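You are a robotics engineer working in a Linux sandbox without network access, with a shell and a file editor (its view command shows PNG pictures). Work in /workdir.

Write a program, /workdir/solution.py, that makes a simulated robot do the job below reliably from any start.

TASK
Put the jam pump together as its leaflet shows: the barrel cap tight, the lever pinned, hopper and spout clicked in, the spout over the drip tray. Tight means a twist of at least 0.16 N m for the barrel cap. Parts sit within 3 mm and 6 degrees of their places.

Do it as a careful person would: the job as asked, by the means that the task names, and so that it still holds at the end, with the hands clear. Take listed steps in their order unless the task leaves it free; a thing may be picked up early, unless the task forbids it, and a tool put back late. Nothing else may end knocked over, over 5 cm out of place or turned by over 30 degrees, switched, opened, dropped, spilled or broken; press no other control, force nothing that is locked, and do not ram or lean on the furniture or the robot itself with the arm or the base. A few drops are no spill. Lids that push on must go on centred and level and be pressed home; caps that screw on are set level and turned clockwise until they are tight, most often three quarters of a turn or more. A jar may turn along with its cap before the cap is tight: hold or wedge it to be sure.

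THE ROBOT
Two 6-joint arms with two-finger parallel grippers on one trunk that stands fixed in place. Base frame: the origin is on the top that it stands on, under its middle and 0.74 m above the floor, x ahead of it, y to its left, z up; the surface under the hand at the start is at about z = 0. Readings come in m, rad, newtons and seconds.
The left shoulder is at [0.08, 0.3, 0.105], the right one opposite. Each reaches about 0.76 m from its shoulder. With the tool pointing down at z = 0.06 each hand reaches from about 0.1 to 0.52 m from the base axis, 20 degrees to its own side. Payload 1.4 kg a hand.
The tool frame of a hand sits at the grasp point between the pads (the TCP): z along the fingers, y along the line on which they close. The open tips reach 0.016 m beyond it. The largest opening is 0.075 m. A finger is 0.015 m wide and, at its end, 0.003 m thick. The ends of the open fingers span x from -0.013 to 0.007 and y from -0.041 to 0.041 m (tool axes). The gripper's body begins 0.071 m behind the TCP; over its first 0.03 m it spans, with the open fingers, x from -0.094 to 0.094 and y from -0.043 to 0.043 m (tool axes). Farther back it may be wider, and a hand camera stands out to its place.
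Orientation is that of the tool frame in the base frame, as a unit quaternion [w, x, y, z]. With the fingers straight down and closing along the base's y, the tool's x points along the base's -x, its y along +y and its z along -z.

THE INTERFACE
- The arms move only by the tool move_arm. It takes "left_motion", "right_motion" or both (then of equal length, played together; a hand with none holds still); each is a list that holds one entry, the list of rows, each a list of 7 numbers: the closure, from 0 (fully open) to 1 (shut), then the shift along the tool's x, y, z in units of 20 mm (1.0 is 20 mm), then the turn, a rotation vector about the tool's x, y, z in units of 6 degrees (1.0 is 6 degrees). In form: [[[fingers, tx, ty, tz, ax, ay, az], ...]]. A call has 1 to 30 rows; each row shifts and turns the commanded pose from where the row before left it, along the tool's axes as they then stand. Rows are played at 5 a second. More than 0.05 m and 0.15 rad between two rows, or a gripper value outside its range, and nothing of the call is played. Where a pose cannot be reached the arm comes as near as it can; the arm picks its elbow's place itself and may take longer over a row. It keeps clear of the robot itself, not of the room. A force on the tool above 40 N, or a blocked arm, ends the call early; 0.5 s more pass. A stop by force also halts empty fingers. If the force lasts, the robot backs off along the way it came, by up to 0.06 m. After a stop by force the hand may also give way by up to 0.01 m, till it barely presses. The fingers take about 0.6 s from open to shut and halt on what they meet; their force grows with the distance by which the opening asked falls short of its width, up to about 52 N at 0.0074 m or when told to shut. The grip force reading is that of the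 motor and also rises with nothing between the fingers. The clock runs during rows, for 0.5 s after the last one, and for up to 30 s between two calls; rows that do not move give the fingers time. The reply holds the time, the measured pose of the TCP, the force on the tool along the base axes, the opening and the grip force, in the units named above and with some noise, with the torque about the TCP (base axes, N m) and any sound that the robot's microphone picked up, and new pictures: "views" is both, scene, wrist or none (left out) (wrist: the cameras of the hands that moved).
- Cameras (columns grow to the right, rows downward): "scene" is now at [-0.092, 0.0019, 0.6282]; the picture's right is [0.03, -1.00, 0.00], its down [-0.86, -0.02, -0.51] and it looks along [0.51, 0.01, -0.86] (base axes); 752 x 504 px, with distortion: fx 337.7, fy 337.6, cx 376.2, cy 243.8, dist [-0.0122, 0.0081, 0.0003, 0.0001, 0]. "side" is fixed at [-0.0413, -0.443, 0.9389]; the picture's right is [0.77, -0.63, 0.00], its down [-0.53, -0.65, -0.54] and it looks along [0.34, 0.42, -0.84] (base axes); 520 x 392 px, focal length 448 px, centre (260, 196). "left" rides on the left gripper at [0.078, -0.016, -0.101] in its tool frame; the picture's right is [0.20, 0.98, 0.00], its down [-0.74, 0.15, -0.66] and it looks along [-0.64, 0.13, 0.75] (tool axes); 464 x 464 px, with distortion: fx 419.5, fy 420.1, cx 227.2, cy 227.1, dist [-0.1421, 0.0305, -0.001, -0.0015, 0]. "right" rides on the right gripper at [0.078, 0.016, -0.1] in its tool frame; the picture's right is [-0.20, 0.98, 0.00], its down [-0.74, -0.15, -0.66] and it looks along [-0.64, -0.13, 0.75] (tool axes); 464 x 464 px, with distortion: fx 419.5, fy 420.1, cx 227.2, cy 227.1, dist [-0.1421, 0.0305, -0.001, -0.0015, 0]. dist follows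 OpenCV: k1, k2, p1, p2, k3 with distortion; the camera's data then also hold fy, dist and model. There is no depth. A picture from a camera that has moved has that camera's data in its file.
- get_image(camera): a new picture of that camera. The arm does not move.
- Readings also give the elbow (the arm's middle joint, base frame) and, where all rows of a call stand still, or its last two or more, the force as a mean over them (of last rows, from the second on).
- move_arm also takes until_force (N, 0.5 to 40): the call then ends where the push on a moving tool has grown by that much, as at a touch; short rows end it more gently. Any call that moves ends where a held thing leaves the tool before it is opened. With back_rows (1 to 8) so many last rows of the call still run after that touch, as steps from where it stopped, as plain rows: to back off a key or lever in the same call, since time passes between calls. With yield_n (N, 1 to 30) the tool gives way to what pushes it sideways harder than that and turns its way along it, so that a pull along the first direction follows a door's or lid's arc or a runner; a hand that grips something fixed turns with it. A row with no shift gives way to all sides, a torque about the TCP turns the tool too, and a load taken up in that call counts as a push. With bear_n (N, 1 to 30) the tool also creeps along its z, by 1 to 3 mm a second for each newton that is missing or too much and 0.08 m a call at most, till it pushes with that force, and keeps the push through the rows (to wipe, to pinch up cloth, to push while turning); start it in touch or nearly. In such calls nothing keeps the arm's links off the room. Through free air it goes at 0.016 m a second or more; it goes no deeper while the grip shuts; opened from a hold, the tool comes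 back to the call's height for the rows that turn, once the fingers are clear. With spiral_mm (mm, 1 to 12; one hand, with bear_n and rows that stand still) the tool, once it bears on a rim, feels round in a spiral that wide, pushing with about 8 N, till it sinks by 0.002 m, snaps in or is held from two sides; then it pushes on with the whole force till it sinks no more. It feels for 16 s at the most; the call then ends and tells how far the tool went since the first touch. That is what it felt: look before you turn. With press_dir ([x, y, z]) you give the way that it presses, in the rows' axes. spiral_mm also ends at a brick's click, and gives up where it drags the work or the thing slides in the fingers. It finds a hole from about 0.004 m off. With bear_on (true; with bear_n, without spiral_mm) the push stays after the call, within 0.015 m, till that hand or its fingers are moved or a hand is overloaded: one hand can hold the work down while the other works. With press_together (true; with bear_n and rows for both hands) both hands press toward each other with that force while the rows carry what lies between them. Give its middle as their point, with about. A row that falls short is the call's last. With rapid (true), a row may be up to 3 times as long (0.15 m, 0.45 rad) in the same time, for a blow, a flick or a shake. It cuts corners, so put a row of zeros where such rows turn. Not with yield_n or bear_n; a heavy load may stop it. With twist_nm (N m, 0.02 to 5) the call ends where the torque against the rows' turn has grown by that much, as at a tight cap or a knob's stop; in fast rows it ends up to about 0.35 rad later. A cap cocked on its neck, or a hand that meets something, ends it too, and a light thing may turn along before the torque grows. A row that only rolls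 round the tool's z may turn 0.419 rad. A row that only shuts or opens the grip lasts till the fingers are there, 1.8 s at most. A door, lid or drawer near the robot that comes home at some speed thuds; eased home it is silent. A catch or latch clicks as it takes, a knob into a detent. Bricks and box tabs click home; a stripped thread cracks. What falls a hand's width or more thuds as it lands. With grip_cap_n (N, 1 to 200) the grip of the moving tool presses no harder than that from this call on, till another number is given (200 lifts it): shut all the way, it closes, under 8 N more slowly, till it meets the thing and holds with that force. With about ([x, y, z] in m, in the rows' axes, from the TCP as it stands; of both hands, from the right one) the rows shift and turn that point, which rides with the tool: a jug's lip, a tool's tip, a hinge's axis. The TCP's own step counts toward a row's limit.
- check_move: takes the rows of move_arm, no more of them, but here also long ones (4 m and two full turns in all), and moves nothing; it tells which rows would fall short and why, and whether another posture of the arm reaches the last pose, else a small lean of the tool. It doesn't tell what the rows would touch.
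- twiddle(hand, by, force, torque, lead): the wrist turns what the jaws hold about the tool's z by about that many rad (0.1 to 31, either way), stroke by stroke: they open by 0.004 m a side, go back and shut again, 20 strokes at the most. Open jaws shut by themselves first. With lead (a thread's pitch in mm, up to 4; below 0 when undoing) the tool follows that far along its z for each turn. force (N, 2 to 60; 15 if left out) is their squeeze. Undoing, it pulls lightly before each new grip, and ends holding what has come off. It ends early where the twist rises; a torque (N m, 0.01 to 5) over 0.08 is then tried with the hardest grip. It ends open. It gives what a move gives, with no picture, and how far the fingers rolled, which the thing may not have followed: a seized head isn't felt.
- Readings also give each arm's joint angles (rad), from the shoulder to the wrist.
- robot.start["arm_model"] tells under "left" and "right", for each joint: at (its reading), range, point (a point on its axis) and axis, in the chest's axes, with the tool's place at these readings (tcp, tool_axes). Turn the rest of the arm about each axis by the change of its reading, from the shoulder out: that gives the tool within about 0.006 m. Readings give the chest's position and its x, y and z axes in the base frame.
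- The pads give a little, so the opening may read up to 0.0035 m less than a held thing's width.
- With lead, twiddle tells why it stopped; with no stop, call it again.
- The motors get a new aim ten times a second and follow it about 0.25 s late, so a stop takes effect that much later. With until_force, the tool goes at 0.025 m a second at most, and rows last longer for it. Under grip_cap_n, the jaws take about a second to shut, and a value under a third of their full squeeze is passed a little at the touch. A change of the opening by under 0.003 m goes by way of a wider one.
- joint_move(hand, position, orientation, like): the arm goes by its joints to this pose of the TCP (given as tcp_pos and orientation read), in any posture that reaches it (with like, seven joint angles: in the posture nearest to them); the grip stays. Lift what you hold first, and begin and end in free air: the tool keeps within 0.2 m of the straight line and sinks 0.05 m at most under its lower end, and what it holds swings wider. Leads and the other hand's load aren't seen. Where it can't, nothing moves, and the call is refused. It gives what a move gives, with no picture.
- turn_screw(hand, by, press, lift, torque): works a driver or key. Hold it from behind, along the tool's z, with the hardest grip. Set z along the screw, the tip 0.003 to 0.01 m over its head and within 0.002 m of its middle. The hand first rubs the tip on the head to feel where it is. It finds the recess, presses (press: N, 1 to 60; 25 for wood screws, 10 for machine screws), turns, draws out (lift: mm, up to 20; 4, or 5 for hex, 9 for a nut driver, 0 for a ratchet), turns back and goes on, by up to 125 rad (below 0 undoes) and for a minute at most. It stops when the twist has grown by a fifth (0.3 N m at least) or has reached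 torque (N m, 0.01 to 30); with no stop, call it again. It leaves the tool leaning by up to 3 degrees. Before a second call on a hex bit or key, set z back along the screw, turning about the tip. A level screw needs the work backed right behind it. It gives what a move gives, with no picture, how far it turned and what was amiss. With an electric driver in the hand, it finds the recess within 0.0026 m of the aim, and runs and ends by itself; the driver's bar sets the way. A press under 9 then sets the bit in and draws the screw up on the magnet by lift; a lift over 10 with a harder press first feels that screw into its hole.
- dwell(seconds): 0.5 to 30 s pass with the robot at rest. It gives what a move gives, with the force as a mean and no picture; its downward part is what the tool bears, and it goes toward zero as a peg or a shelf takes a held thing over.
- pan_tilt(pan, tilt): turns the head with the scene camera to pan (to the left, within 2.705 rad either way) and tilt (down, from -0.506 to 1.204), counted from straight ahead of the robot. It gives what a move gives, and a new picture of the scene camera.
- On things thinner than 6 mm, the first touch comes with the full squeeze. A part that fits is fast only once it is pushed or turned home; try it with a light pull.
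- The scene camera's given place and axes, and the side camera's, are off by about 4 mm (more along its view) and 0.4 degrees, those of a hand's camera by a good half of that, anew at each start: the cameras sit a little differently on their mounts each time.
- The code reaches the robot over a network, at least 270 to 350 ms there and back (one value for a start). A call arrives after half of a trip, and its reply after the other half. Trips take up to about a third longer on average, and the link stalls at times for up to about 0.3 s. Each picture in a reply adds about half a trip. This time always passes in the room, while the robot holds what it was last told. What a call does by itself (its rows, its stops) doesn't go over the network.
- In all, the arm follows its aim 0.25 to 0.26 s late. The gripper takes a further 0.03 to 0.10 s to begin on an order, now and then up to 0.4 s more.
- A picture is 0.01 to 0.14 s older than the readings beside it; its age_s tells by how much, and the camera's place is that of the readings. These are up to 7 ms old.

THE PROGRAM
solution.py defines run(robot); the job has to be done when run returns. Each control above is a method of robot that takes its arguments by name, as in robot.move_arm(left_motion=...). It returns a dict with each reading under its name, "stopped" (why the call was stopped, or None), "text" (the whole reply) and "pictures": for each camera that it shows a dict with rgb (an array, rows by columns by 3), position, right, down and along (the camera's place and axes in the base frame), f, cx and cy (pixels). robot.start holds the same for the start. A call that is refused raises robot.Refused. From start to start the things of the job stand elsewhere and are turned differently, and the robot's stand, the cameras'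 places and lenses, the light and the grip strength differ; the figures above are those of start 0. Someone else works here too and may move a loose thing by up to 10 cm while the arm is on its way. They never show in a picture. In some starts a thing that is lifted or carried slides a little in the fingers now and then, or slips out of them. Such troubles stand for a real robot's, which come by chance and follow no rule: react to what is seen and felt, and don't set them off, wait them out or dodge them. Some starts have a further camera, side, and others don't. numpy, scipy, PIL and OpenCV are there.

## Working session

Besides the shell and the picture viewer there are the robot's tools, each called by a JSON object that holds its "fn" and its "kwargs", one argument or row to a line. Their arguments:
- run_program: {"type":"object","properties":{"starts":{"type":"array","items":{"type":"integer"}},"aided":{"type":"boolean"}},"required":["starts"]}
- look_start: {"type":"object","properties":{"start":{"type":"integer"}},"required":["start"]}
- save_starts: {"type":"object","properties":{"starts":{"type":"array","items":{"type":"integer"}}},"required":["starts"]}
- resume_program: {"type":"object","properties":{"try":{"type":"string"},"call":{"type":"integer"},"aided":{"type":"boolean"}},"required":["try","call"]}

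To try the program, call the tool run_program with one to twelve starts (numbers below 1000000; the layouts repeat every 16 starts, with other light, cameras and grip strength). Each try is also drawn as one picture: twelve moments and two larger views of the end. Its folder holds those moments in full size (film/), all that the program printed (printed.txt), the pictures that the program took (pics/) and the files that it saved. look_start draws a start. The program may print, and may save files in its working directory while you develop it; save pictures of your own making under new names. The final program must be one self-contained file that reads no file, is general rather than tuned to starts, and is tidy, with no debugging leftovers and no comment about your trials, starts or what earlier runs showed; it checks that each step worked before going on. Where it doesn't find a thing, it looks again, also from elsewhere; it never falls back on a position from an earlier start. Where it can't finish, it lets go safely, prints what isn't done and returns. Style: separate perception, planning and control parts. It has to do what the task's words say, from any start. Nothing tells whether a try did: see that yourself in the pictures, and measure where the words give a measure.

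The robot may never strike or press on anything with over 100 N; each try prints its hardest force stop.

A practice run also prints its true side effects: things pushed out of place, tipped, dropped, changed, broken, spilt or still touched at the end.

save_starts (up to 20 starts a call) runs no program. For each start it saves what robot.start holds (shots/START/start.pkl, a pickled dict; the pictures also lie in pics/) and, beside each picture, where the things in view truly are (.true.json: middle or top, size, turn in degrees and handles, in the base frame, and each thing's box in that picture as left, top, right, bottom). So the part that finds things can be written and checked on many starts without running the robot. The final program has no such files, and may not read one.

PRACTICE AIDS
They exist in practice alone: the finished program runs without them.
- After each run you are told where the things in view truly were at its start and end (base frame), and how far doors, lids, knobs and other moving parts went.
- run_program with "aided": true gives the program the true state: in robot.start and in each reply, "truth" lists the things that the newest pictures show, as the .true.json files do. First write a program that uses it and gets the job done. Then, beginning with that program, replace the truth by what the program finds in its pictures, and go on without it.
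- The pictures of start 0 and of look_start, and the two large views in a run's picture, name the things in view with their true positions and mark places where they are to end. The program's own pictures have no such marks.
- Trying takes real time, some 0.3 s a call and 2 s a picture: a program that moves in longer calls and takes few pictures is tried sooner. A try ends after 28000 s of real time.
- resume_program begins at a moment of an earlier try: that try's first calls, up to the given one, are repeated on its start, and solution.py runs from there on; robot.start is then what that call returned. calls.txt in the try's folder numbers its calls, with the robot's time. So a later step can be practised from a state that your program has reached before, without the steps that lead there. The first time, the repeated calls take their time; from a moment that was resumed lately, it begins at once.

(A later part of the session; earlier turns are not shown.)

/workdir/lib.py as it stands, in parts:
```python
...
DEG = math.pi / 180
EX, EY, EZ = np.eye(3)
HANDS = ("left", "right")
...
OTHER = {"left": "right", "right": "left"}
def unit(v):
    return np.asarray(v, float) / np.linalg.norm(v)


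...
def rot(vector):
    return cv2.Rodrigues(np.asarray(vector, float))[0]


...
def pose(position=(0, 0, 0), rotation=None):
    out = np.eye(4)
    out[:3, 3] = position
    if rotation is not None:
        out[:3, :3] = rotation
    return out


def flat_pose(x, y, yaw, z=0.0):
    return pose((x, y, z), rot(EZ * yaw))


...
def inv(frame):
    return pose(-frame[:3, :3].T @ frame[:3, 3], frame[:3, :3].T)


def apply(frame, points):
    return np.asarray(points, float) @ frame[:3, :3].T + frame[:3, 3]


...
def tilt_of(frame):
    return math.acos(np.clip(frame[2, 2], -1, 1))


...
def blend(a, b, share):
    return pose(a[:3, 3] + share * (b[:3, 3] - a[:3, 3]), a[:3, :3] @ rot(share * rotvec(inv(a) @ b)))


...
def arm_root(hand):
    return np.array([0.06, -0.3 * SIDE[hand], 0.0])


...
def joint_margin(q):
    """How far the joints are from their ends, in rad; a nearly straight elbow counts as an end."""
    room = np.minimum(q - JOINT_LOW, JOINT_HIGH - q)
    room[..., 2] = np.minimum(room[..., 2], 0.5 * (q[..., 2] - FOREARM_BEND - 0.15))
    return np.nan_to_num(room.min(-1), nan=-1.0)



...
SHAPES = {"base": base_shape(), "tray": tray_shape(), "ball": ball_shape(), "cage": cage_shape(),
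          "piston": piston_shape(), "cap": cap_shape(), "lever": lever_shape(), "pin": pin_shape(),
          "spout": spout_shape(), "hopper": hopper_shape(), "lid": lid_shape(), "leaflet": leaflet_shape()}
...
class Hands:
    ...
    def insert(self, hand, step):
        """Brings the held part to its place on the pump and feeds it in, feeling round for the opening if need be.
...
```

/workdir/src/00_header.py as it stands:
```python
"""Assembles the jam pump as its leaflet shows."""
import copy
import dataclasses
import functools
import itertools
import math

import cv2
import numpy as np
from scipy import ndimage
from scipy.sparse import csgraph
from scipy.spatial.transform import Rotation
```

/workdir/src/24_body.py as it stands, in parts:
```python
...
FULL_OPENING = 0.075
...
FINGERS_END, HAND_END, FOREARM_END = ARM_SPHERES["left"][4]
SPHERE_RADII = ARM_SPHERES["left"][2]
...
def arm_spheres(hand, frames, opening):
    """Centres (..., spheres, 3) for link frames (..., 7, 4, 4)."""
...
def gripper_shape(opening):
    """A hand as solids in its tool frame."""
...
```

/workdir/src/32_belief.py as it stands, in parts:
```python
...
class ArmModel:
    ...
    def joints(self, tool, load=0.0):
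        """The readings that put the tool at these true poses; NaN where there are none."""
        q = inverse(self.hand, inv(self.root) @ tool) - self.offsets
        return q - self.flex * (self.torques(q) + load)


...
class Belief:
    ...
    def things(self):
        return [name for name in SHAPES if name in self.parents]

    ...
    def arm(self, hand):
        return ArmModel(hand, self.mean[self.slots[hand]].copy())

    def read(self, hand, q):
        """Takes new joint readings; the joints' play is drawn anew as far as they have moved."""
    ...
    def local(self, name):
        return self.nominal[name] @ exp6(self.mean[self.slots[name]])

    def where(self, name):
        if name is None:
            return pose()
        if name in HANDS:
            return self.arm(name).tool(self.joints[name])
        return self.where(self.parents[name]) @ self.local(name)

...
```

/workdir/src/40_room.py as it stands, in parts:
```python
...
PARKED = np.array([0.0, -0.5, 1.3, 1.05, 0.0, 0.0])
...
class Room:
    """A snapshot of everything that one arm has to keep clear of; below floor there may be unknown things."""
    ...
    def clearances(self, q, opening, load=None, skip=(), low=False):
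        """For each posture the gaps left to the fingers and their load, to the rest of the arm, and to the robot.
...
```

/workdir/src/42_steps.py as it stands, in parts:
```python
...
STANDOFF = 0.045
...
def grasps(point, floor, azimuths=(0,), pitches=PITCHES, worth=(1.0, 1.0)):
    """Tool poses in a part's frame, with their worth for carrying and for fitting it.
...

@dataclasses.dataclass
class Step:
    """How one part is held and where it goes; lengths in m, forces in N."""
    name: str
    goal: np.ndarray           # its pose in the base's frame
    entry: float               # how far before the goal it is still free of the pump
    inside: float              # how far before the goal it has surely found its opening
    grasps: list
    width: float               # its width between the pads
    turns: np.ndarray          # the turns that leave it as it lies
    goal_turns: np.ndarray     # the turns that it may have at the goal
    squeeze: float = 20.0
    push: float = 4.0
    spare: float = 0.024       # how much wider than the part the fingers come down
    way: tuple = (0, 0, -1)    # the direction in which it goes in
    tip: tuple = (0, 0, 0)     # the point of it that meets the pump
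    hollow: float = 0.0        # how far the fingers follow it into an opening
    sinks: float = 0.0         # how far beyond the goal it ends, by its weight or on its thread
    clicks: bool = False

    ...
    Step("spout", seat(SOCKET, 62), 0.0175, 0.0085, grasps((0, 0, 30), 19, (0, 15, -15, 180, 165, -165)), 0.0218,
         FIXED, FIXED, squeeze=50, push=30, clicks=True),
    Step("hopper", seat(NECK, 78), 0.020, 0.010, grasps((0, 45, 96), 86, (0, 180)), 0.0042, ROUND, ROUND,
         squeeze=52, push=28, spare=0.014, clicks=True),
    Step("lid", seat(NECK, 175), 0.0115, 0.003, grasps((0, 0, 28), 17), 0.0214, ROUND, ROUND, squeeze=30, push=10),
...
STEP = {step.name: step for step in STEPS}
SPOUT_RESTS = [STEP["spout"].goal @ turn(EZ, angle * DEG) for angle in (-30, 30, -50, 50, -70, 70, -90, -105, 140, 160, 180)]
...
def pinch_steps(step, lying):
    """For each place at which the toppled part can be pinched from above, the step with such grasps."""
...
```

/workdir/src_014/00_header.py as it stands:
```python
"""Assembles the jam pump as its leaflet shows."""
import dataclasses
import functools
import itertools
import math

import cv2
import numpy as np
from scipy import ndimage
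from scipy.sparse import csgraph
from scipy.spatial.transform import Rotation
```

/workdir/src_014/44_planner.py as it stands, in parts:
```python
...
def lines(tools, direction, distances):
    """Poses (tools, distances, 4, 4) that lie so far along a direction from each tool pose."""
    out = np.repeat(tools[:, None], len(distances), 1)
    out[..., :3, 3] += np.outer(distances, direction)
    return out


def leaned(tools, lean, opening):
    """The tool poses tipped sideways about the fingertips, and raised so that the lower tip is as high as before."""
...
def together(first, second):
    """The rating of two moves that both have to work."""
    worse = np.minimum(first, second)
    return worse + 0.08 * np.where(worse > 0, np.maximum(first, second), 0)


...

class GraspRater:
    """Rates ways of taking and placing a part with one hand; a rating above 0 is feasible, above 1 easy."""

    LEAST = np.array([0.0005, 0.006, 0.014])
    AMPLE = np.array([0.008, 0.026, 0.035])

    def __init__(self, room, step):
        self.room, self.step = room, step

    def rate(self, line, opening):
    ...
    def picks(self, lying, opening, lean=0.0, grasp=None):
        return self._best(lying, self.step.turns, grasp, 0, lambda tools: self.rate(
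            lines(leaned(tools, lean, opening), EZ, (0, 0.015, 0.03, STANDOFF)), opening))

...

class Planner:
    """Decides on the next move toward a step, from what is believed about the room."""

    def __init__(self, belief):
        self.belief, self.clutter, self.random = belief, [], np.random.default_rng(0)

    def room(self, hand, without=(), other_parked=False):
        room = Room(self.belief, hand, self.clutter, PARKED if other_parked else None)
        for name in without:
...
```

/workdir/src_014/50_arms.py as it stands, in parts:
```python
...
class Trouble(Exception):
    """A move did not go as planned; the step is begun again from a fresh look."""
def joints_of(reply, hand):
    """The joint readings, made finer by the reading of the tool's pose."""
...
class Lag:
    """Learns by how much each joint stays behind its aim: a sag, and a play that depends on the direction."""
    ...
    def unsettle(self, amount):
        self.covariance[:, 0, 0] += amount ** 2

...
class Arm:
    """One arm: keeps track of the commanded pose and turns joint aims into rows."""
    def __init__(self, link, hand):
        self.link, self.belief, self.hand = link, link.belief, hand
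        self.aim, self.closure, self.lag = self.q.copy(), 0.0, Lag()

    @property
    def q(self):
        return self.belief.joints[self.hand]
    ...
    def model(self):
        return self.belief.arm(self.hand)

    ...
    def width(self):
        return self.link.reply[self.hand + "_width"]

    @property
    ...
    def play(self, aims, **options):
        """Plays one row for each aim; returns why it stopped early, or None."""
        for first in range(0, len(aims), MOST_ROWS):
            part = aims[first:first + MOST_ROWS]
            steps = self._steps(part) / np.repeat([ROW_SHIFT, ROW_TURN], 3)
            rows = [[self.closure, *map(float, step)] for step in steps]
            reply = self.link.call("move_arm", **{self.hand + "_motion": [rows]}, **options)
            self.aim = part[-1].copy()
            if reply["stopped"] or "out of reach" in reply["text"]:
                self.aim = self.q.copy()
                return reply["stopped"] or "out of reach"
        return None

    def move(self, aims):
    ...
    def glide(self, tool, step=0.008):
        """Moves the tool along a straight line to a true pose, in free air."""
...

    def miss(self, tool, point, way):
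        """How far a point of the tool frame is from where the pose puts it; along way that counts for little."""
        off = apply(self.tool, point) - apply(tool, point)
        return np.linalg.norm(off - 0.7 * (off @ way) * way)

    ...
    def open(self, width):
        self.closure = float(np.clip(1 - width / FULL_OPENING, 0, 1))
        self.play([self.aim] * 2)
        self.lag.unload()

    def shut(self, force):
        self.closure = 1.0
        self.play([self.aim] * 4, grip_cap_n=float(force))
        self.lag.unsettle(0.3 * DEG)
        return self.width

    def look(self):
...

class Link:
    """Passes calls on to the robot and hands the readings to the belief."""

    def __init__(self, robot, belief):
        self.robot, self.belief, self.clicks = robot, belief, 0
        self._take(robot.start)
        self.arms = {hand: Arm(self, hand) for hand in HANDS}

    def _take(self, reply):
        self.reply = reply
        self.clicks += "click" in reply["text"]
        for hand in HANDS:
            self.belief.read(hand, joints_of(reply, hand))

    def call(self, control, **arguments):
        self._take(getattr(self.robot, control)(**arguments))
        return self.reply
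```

```bash
cd /workdir
python - <<'E'
def sub(path, old, new, count=1):
    s=open(path).read(); assert old in s, (path, old); open(path,'w').write(s.replace(old,new,count))
sub('src/42_steps.py','squeeze=50, push=30, clicks=True','squeeze=50, push=15, clicks=True')
sub('src/42_steps.py','squeeze=52, push=28','squeeze=52, push=15')

s=open('src/44_planner.py').read()
a=s.index('@dataclasses.dataclass\nclass Move'); b=s.index('class GraspRater')
s=s[:a]+'''@dataclasses.dataclass
class Move:
    """One hand takes a part, unless it holds it already, and carries it to the pump or to a resting place."""
    step: Step
    rating: float = -9.0
    hand: str = None
    turn: np.ndarray = None     # the turn of the part's frame in which the grasp is given
    grasp: np.ndarray = None
    opening: float = 0.0
    lean: float = 0.0
    rest: np.ndarray = None
    meeting: np.ndarray = None  # where the other hand holds the part out
    carries: bool = True

    def tool(self, lying):
        return leaned((lying @ self.turn @ self.grasp)[None], self.lean, self.opening)[0]


'''+s[b:]
a=s.index('class Planner:')
s=s[:a]+'''def hand_gaps(holder, holder_opening, tools, opening):
    """The room between a hand that holds a part and another at each of these poses, on their ways in and out."""
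    def room(shape, shape_poses, spheres_opening, sphere_poses):
        centres = arm_spheres("left", np.tile(np.eye(4), (7, 1, 1)), spheres_opening)[:HAND_END]
        relative = np.linalg.inv(shape_poses) @ sphere_poses
        points = centres @ relative[..., :3, :3].swapaxes(-1, -2) + relative[..., None, :3, 3]
        gaps = shape.distance(points.reshape(-1, 3)).reshape(len(tools), -1, HAND_END) - SPHERE_RADII[:HAND_END]
        return (gaps - 0.008 * (np.arange(HAND_END) >= FINGERS_END)).min((1, 2))

    takers = lines(tools, EZ, (0, 0.02, STANDOFF, 0))
    holders = np.array([holder, holder, holder, holder @ pose(-0.025 * EZ)])
    return np.minimum(room(gripper_shape(holder_opening), holders, opening, takers),
                      room(gripper_shape(opening), takers, holder_opening, holders))


class Planner:
    """Decides on the next move toward a step, from what is believed about the room."""

    def __init__(self, belief):
        self.belief, self.clutter, self.floor, self.random = belief, [], 0.0, np.random.default_rng(0)

    def room(self, hand, without=(), other_posture=None):
        room = Room(self.belief, hand, self.clutter, self.floor, other_posture)
        for name in without:
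            room.bodies.pop(name, None)
        return room

    def rater(self, hand, step, without=()):
        return GraspRater(self.room(hand, without, PARKED), step)

    def _places(self, step):
        return {hand: self.rater(hand, step, (step.name,)).places(self.belief.where("base"))[0] for hand in HANDS}

    def _takes(self, step, without=()):
        """Rows of each grasp's rating and turn, with hand, opening and lean; awkward ones only where needed."""
        holder, count = self.belief.parents[step.name], len(step.grasps)
        if holder in HANDS:
            return [(np.r_[np.full(count - 1, -9.0), 1.5], np.tile(np.eye(4), (count, 1, 1)), holder, 0.0, 0.0)]
        lying, out, narrow = self.belief.where(step.name), [], step.width + 0.014
        for opening, lean, worth in ((step.wide, 0, 1.0), (narrow, 0, 0.8), (narrow, 9, 0.7), (narrow, -9, 0.7)):
            if not out or max(row[0].max() for row in out) < worth:
                for hand in HANDS:
                    ratings, turns = self.rater(hand, step, without).picks(lying, opening, lean * DEG)
                    out.append((np.minimum(ratings, worth * ratings), turns, hand, opening, lean * DEG))
        return sorted(out, key=lambda row: -row[0].max())

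    @staticmethod
    def _choose(step, takes, onward, rest=None):
        """The best of the takes, given for each hand how well each grasp serves afterwards."""
        best = Move(step)
        for ratings, turns, hand, opening, lean in takes:
            ratings = together(ratings, onward[hand])
            k = ratings.argmax()
            if ratings[k] > best.rating:
                best = Move(step, ratings[k], hand, turns[k], step.grasps[k][0], opening, lean, rest)
        return best

    def resting_places(self, step, hand, away_from=None):
        """Free spots on the table, the roomiest and handiest first; the top-heavy spout rests in its socket."""
        if step.name == "spout":
            yield from (self.belief.where("base") @ rest for rest in SPOUT_RESTS)
            return
        room = self.room(hand, (step.name, "other arm", "other hand"))
        spots = np.array([(x, y, 0.012) for x in np.arange(0.13, 0.48, 0.02) for y in np.arange(-0.56, 0.57, 0.02)])
        low, high = SHAPES[step.name].bounds
        free = room.distance(spots) - min(0.04, (high - low)[:2].min() / 2)
        reach = np.array([np.linalg.norm(spots - arm_root(h), axis=1) for h in (hand, OTHER[hand])])
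        score = np.minimum(free, 0.06) - 0.3 * np.abs(reach[0] - 0.32) - 0.1 * np.abs(reach[1] - 0.32)
        if away_from is not None:
            score -= np.linalg.norm(spots - away_from, axis=1) < 0.2
        middle = pose(-(low + high) / 2 * (1, 1, 0))
        for _ in range(8):
            x, y, _ = spot = spots[score.argmax()]
            score[np.linalg.norm(spots - spot, axis=1) < 0.06] = -9
            for yaw in np.arange(1 if len(step.turns) > 2 else 12 // len(step.turns)) * math.pi / 6:
                frame = flat_pose(x, y, yaw) @ middle
                if room.distance(apply(frame, SHAPES[step.name].cloud)).min() > 0.022:
                    yield frame

    def _by_way_of_rest(self, step, takes, away_from=None):
        """The best move to a resting place from which the part can go to the pump, if need be by a second one."""
        raters, best, rests = [self.rater(hand, step, (step.name,)) for hand in HANDS], Move(step), []
        places = np.array(list(self._places(step).values()))

        def option(rest, there, onward):
            move = self._choose(step, takes, dict(zip(HANDS, there)), rest)
            move.rating = float(together(move.rating, onward))
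            return max(best, move, key=lambda choice: choice.rating)

        for rest in self.resting_places(step, takes[0][2], away_from):
            there = np.array([rater.picks(rest, step.wide)[0] for rater in raters])
            rests.append((rest, there, together(there, places).max()))
            best = option(*rests[-1])
            if best.rating > min(takes[0][0].max(), 1.2) + 0.1:
                break
        for rest, there, _ in rests if best.rating < 0.15 else ():
            best = option(rest, there, 0.5 * max(min(together(there, then).max(), onward) for _, then, onward in rests))
        return best

    def _handover(self, step, giver, hold, width):
        """The best way for the other hand to take over a part that the giver holds with the grasp hold."""
        taker, giver_model = OTHER[giver], self.belief.arm(giver)
        turns, grasps_, onward = map(np.array, zip(*((spin, grasp, max(rating, 0.4 * worth[0])) for spin in step.turns[::2]
                                                    for (grasp, worth), rating in zip(step.grasps, self._places(step)[taker]))))
        ratings = np.minimum(onward, (hand_gaps(hold, width + 0.012, turns @ grasps_, step.wide) - 0.002) / 0.012)
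        kept = np.argsort(-ratings * self.random.uniform(0.7, 1, len(ratings)))[:30]
        middles = self.random.uniform((0.16, -0.16, 0.16), (0.42, 0.16, 0.36), (6000, 3))
        tools = np.tile(np.eye(4), (len(middles), 1, 1))
        tools[:, :3, :3], tools[:, :3, 3] = Rotation.random(len(middles), self.random).as_matrix(), middles
        q = giver_model.joints(tools)
        fine = (joint_margin(q) > 0.25) & (joint_margin(giver_model.joints(tools @ pose(-STANDOFF * EZ))) > 0.15)
        fine[fine] = (self.room(giver, (step.name,), PARKED).clearances(q[fine], width) > (0.07, 0.04, 0.03)).all(1)
        meetings, q = tools[fine] @ inv(hold), q[fine]
        margins = joint_margin(self.belief.arm(taker).joints(meetings[:, None] @ (turns @ grasps_)[kept]))
        promise = np.minimum(margins / 0.4, ratings[kept]) + 0.2 * np.minimum(margins, 0.6) - meetings[:, None, 2, 3]
        best = Move(step)
        for m in np.argsort(-promise.max(1))[:25]:
            k = kept[promise[m].argmax()]
            rater = GraspRater(self.room(taker, (step.name, "other hand"), q[m]), step)
            line = lines((meetings[m] @ turns[k] @ grasps_[k])[None], meetings[m][:3, 2], (0, STANDOFF / 2, STANDOFF))
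            rating = float(together(rater.rate(line, step.wide)[0], ratings[k])) - 0.3 * meetings[m][2, 3]
            if rating > best.rating:
                best = Move(step, rating, taker, turns[k], grasps_[k], step.wide, meeting=meetings[m], carries=False)
        return best

    def _pinch(self, step, without=()):
        """The best pinch of a toppled part from which the other hand can take it over."""
        options, best = [], Move(step)
        for pinch in pinch_steps(step, self.belief.where(step.name)):
            for ratings, turns, hand, opening, lean in self._takes(pinch, without):
                options += [Move(pinch, ratings[k], hand, turns[k], pinch.grasps[k][0], opening, lean, carries=False)
                            for k in np.argsort(-ratings)[:3] if ratings[k] > 0]
        for move in sorted(options, key=lambda option: -option.rating)[:8]:
            if move.rating > best.rating + 0.2:
                move.rating = min(move.rating, self._handover(step, move.hand, move.grasp, move.step.width).rating)
                best = max(best, move, key=lambda choice: choice.rating)
        return best

    def _as_held(self, step):
        """The step with the present grasp as the last of its grasps, if a hand holds the part."""
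        if self.belief.parents[step.name] not in HANDS:
            return step
        return dataclasses.replace(step, grasps=step.grasps + [(inv(self.belief.local(step.name)), (1, 1))])

    def _is_toppled(self, name):
        return name != "ball" and self.belief.parents[name] is None and tilt_of(self.belief.where(name)) > 25 * DEG

    def _reach(self, step, without=()):
        """How well the part can be picked up."""
        steps = pinch_steps(step, self.belief.where(step.name)) if self._is_toppled(step.name) else [step]
        return max((self._takes(each, without)[0][0].max() for each in steps), default=-9.0)

    def _clearing(self, step):
        """A move that takes away a neighbour which keeps the fingers from the part, or None."""
        reach, here = self._reach(step), self.belief.where(step.name)[:3, 3]
        for other in self.belief.things() if reach < 0.25 else ():
            if other in STEP and other not in (step.name, "spout") and self.belief.parents[other] is None \\
                    and np.linalg.norm(self.belief.where(other)[:3, 3] - here) < 0.2 and not self._is_toppled(other) \\
                    and self._reach(step, (other,)) > max(reach, 0) + 0.25:
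                aside = self.put_aside(STEP[other], here)
                if aside.rating > 0.2:
                    return aside
        return None

    def put_aside(self, step, away_from=None):
        step = self._as_held(step)
        return self._by_way_of_rest(step, self._takes(step), away_from)

    def hand_over(self, step):
        giver = self.belief.parents[step.name]
        return self._handover(step, giver, inv(self.belief.local(step.name)), self.belief.openings[giver])

    def next_move(self, step):
        """The part goes straight to the pump if it can, else by way of a rest, or what blocks it is moved."""
        if self.belief.parents[step.name] is None:
            clearing = self._clearing(step)
            if clearing or self._is_toppled(step.name):
                return clearing or self._pinch(step)
        held = self._as_held(step)
        takes = self._takes(held)
        best = self._choose(held, takes, self._places(held))
        if best.rating < 0.45:
            resting = self._by_way_of_rest(held, takes)
            best = resting if resting.rating > best.rating + 0.25 or best.rating <= 0 else best
        return best

    def views(self, hand, target, nearest, farthest, lowest=0.3):
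        """Free postures in which the hand's camera looks at a point from such a distance and at least so steeply."""
        room, cameras = self.room(hand, other_posture=PARKED), []
        heading = math.atan2(*(target - arm_root(hand))[1::-1])
        for distance, elevation, side, roll, nod in self.random.uniform(
                (nearest, lowest, -1.8, -1.2, 0.0), (farthest, 1.5, 1.8, 1.2, 0.25), (1500, 5)):
            axes = rot(EZ * (heading + side)) @ rot(EY * (elevation + math.pi / 2))
            cameras.append(pose(target - distance * axes[:, 2], axes @ rot(EZ * (math.pi / 2 + roll)) @ rot(-EX * nod)))
        q = room.model.joints(np.array(cameras) @ inv(self.belief.local(hand + " camera")))
        q = q[joint_margin(q) > 0.12]
        return q[(room.clearances(q, FULL_OPENING) > (0.035, 0.04, 0.022)).all(1)] if len(q) else q


'''
s=s.replace("out[..., :3, 3] += np.outer(distances, direction)","out[..., :3, 3] += np.outer(distances, direction)")
open('src/44_planner.py','w').write(s)

# ---- arms
sub('src/50_arms.py','''        self.aim, self.closure, self.lag = self.q.copy(), 0.0, Lag()
''','''        self.aim, self.closure, self.lag = self.q.copy(), 0.0, Lag()
        self.least_width = None     # while it holds something: the opening under which that is gone
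        self.way_out = None         # while it is in a tight place: the shift that frees it
''')
sub('src/50_arms.py','''        return self.link.reply[self.hand + "_width"]
''','''        return self.belief.openings[self.hand]

    @property
    def grips(self):
        return self.least_width is not None and self.width > self.least_width
''')
sub('src/50_arms.py','''            self.aim = part[-1].copy()
            if reply["stopped"] or "out of reach" in reply["text"]:
                self.aim = self.q.copy()
                return reply["stopped"] or "out of reach"
        return None
''','''            stop = reply["stopped"] or ("out of reach" in reply["text"] and "out of reach")
            self.aim = (self.q if stop else part[-1]).copy()
            if self.least_width is not None and (not self.grips or "left the tool" in reply["text"]):
                self.least_width = None
                raise Trouble(f"the {self.belief.held(self.hand)} slipped out of the {self.hand} hand")
            if stop:
                return stop
        return None
''')
sub('src/50_arms.py','''    def miss(self, tool''','''    def withdraw(self):
        """Leaves a tight place by the way out, tipping the tool outward where the arm would not reach otherwise."""
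        if self.way_out is None:
            return
        tool, way, self.way_out = self.tool, self.way_out, None
        across = unit(np.cross(tool[:3, 3] - arm_root(self.hand), EZ))
        for share, angle in itertools.product((1, 0.7, 0.4), np.r_[0:50:5, -5:-25:-5] * DEG):
            end = pose(tool[:3, 3] + share * way, rot(across * angle) @ tool[:3, :3])
            q = self.model.joints(np.array([blend(tool, end, part) for part in np.linspace(0.1, 1, 10)]))
            if joint_margin(q).min() > 0.02:
                self.glide(end, 0.012)
                return

    def miss(self, tool''')
sub('src/50_arms.py','''        self.closure = float(np.clip(1 - width / FULL_OPENING, 0, 1))
''','''        self.closure, self.least_width = float(np.clip(1 - width / FULL_OPENING, 0, 1)), None
''')
sub('src/50_arms.py','''    def shut(self, force):
        self.closure = 1.0
        self.play([self.aim] * 4, grip_cap_n=float(force))
        self.lag.unsettle(0.3 * DEG)
        return self.width
''','''    def shut(self, force, width):
        """Closes the fingers; returns whether they hold something of about that width."""
        self.closure = 1.0
        self.play([self.aim] * 4, grip_cap_n=float(force))
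        self.lag.unsettle(0.3 * DEG)
        if max(width - 0.0045, 0.0008) < self.width < width + 0.003:
            self.least_width = 0.45 * self.width
        return self.grips
''')
s=open('src/50_arms.py').read()
a=s.index('class Link:')
s=s[:a]+'''class Link:
    """Passes calls on to the robot, hands the readings to the belief and listens for catches."""

    def __init__(self, robot, belief):
        self.robot, self.belief, self.catch = robot, belief, None
        self._take(robot.start)
        self.arms = {hand: Arm(self, hand) for hand in HANDS}

    def _take(self, reply):
        self.reply = reply
        for sound in re.findall(r"snap|click|pop", " ".join(re.findall(r"heard:.*", reply["text"]))):
            self.catch = "open" if sound == "pop" else "shut"
        for hand in HANDS:
            self.belief.read(hand, joints_of(reply, hand))
            self.belief.openings[hand] = reply[hand + "_width"]

    def call(self, control, **arguments):
        try:
            self._take(getattr(self.robot, control)(**arguments))
        except self.robot.Refused as refusal:
            raise Trouble(f"the robot refused a call: {refusal}") from refusal
        return self.reply


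'''
open('src/50_arms.py','w').write(s)
sub('src/00_header.py','import math\n','import math\nimport re\n')
E
python - <<'E'
import sys; sys.path.insert(0,'/workdir')
from dev.data import *
for run in ('014_start0','014_start1','014_start10'):
    R=read(run)
    for n,k,a,r in R:
        if r.get('stopped'):
            h='left' if 'left hand' in r['stopped'] else 'right'
            print(run,n,[ (round(R[j][3][h+'_width']*1000,1),round(R[j][3][h+'_tcp_pos'][2]*1000), R[j][3]['t']) for j in range(n-3,n+3)])
E
```

```text
014_start0 348 [(58.5, 118, 685.1), (49.5, 119, 687.3), (49.5, 118, 688.6), (35.9, 105, 691.9), (44.9, 104, 693.5), (44.9, 62, 696.2)]
014_start0 404 [(20.7, 32, 781.0), (20.7, 72, 783.3), (20.7, 72, 784.4), (0.0, 120, 787.8), (0.0, 123, 788.9), (0.0, 127, 790.0)]
014_start1 322 [(58.4, 117, 633.0), (48.6, 118, 635.8), (48.6, 118, 637.1), (35.3, 118, 640.3), (44.1, 116, 641.9), (44.1, 64, 644.9)]
014_start10 499 [(17.6, 106, 921.7), (4.2, 106, 923.9), (0.0, 152, 926.1), (0.0, 152, 927.1), (0.0, 230, 930.2), (0.0, 238, 931.6)]
```

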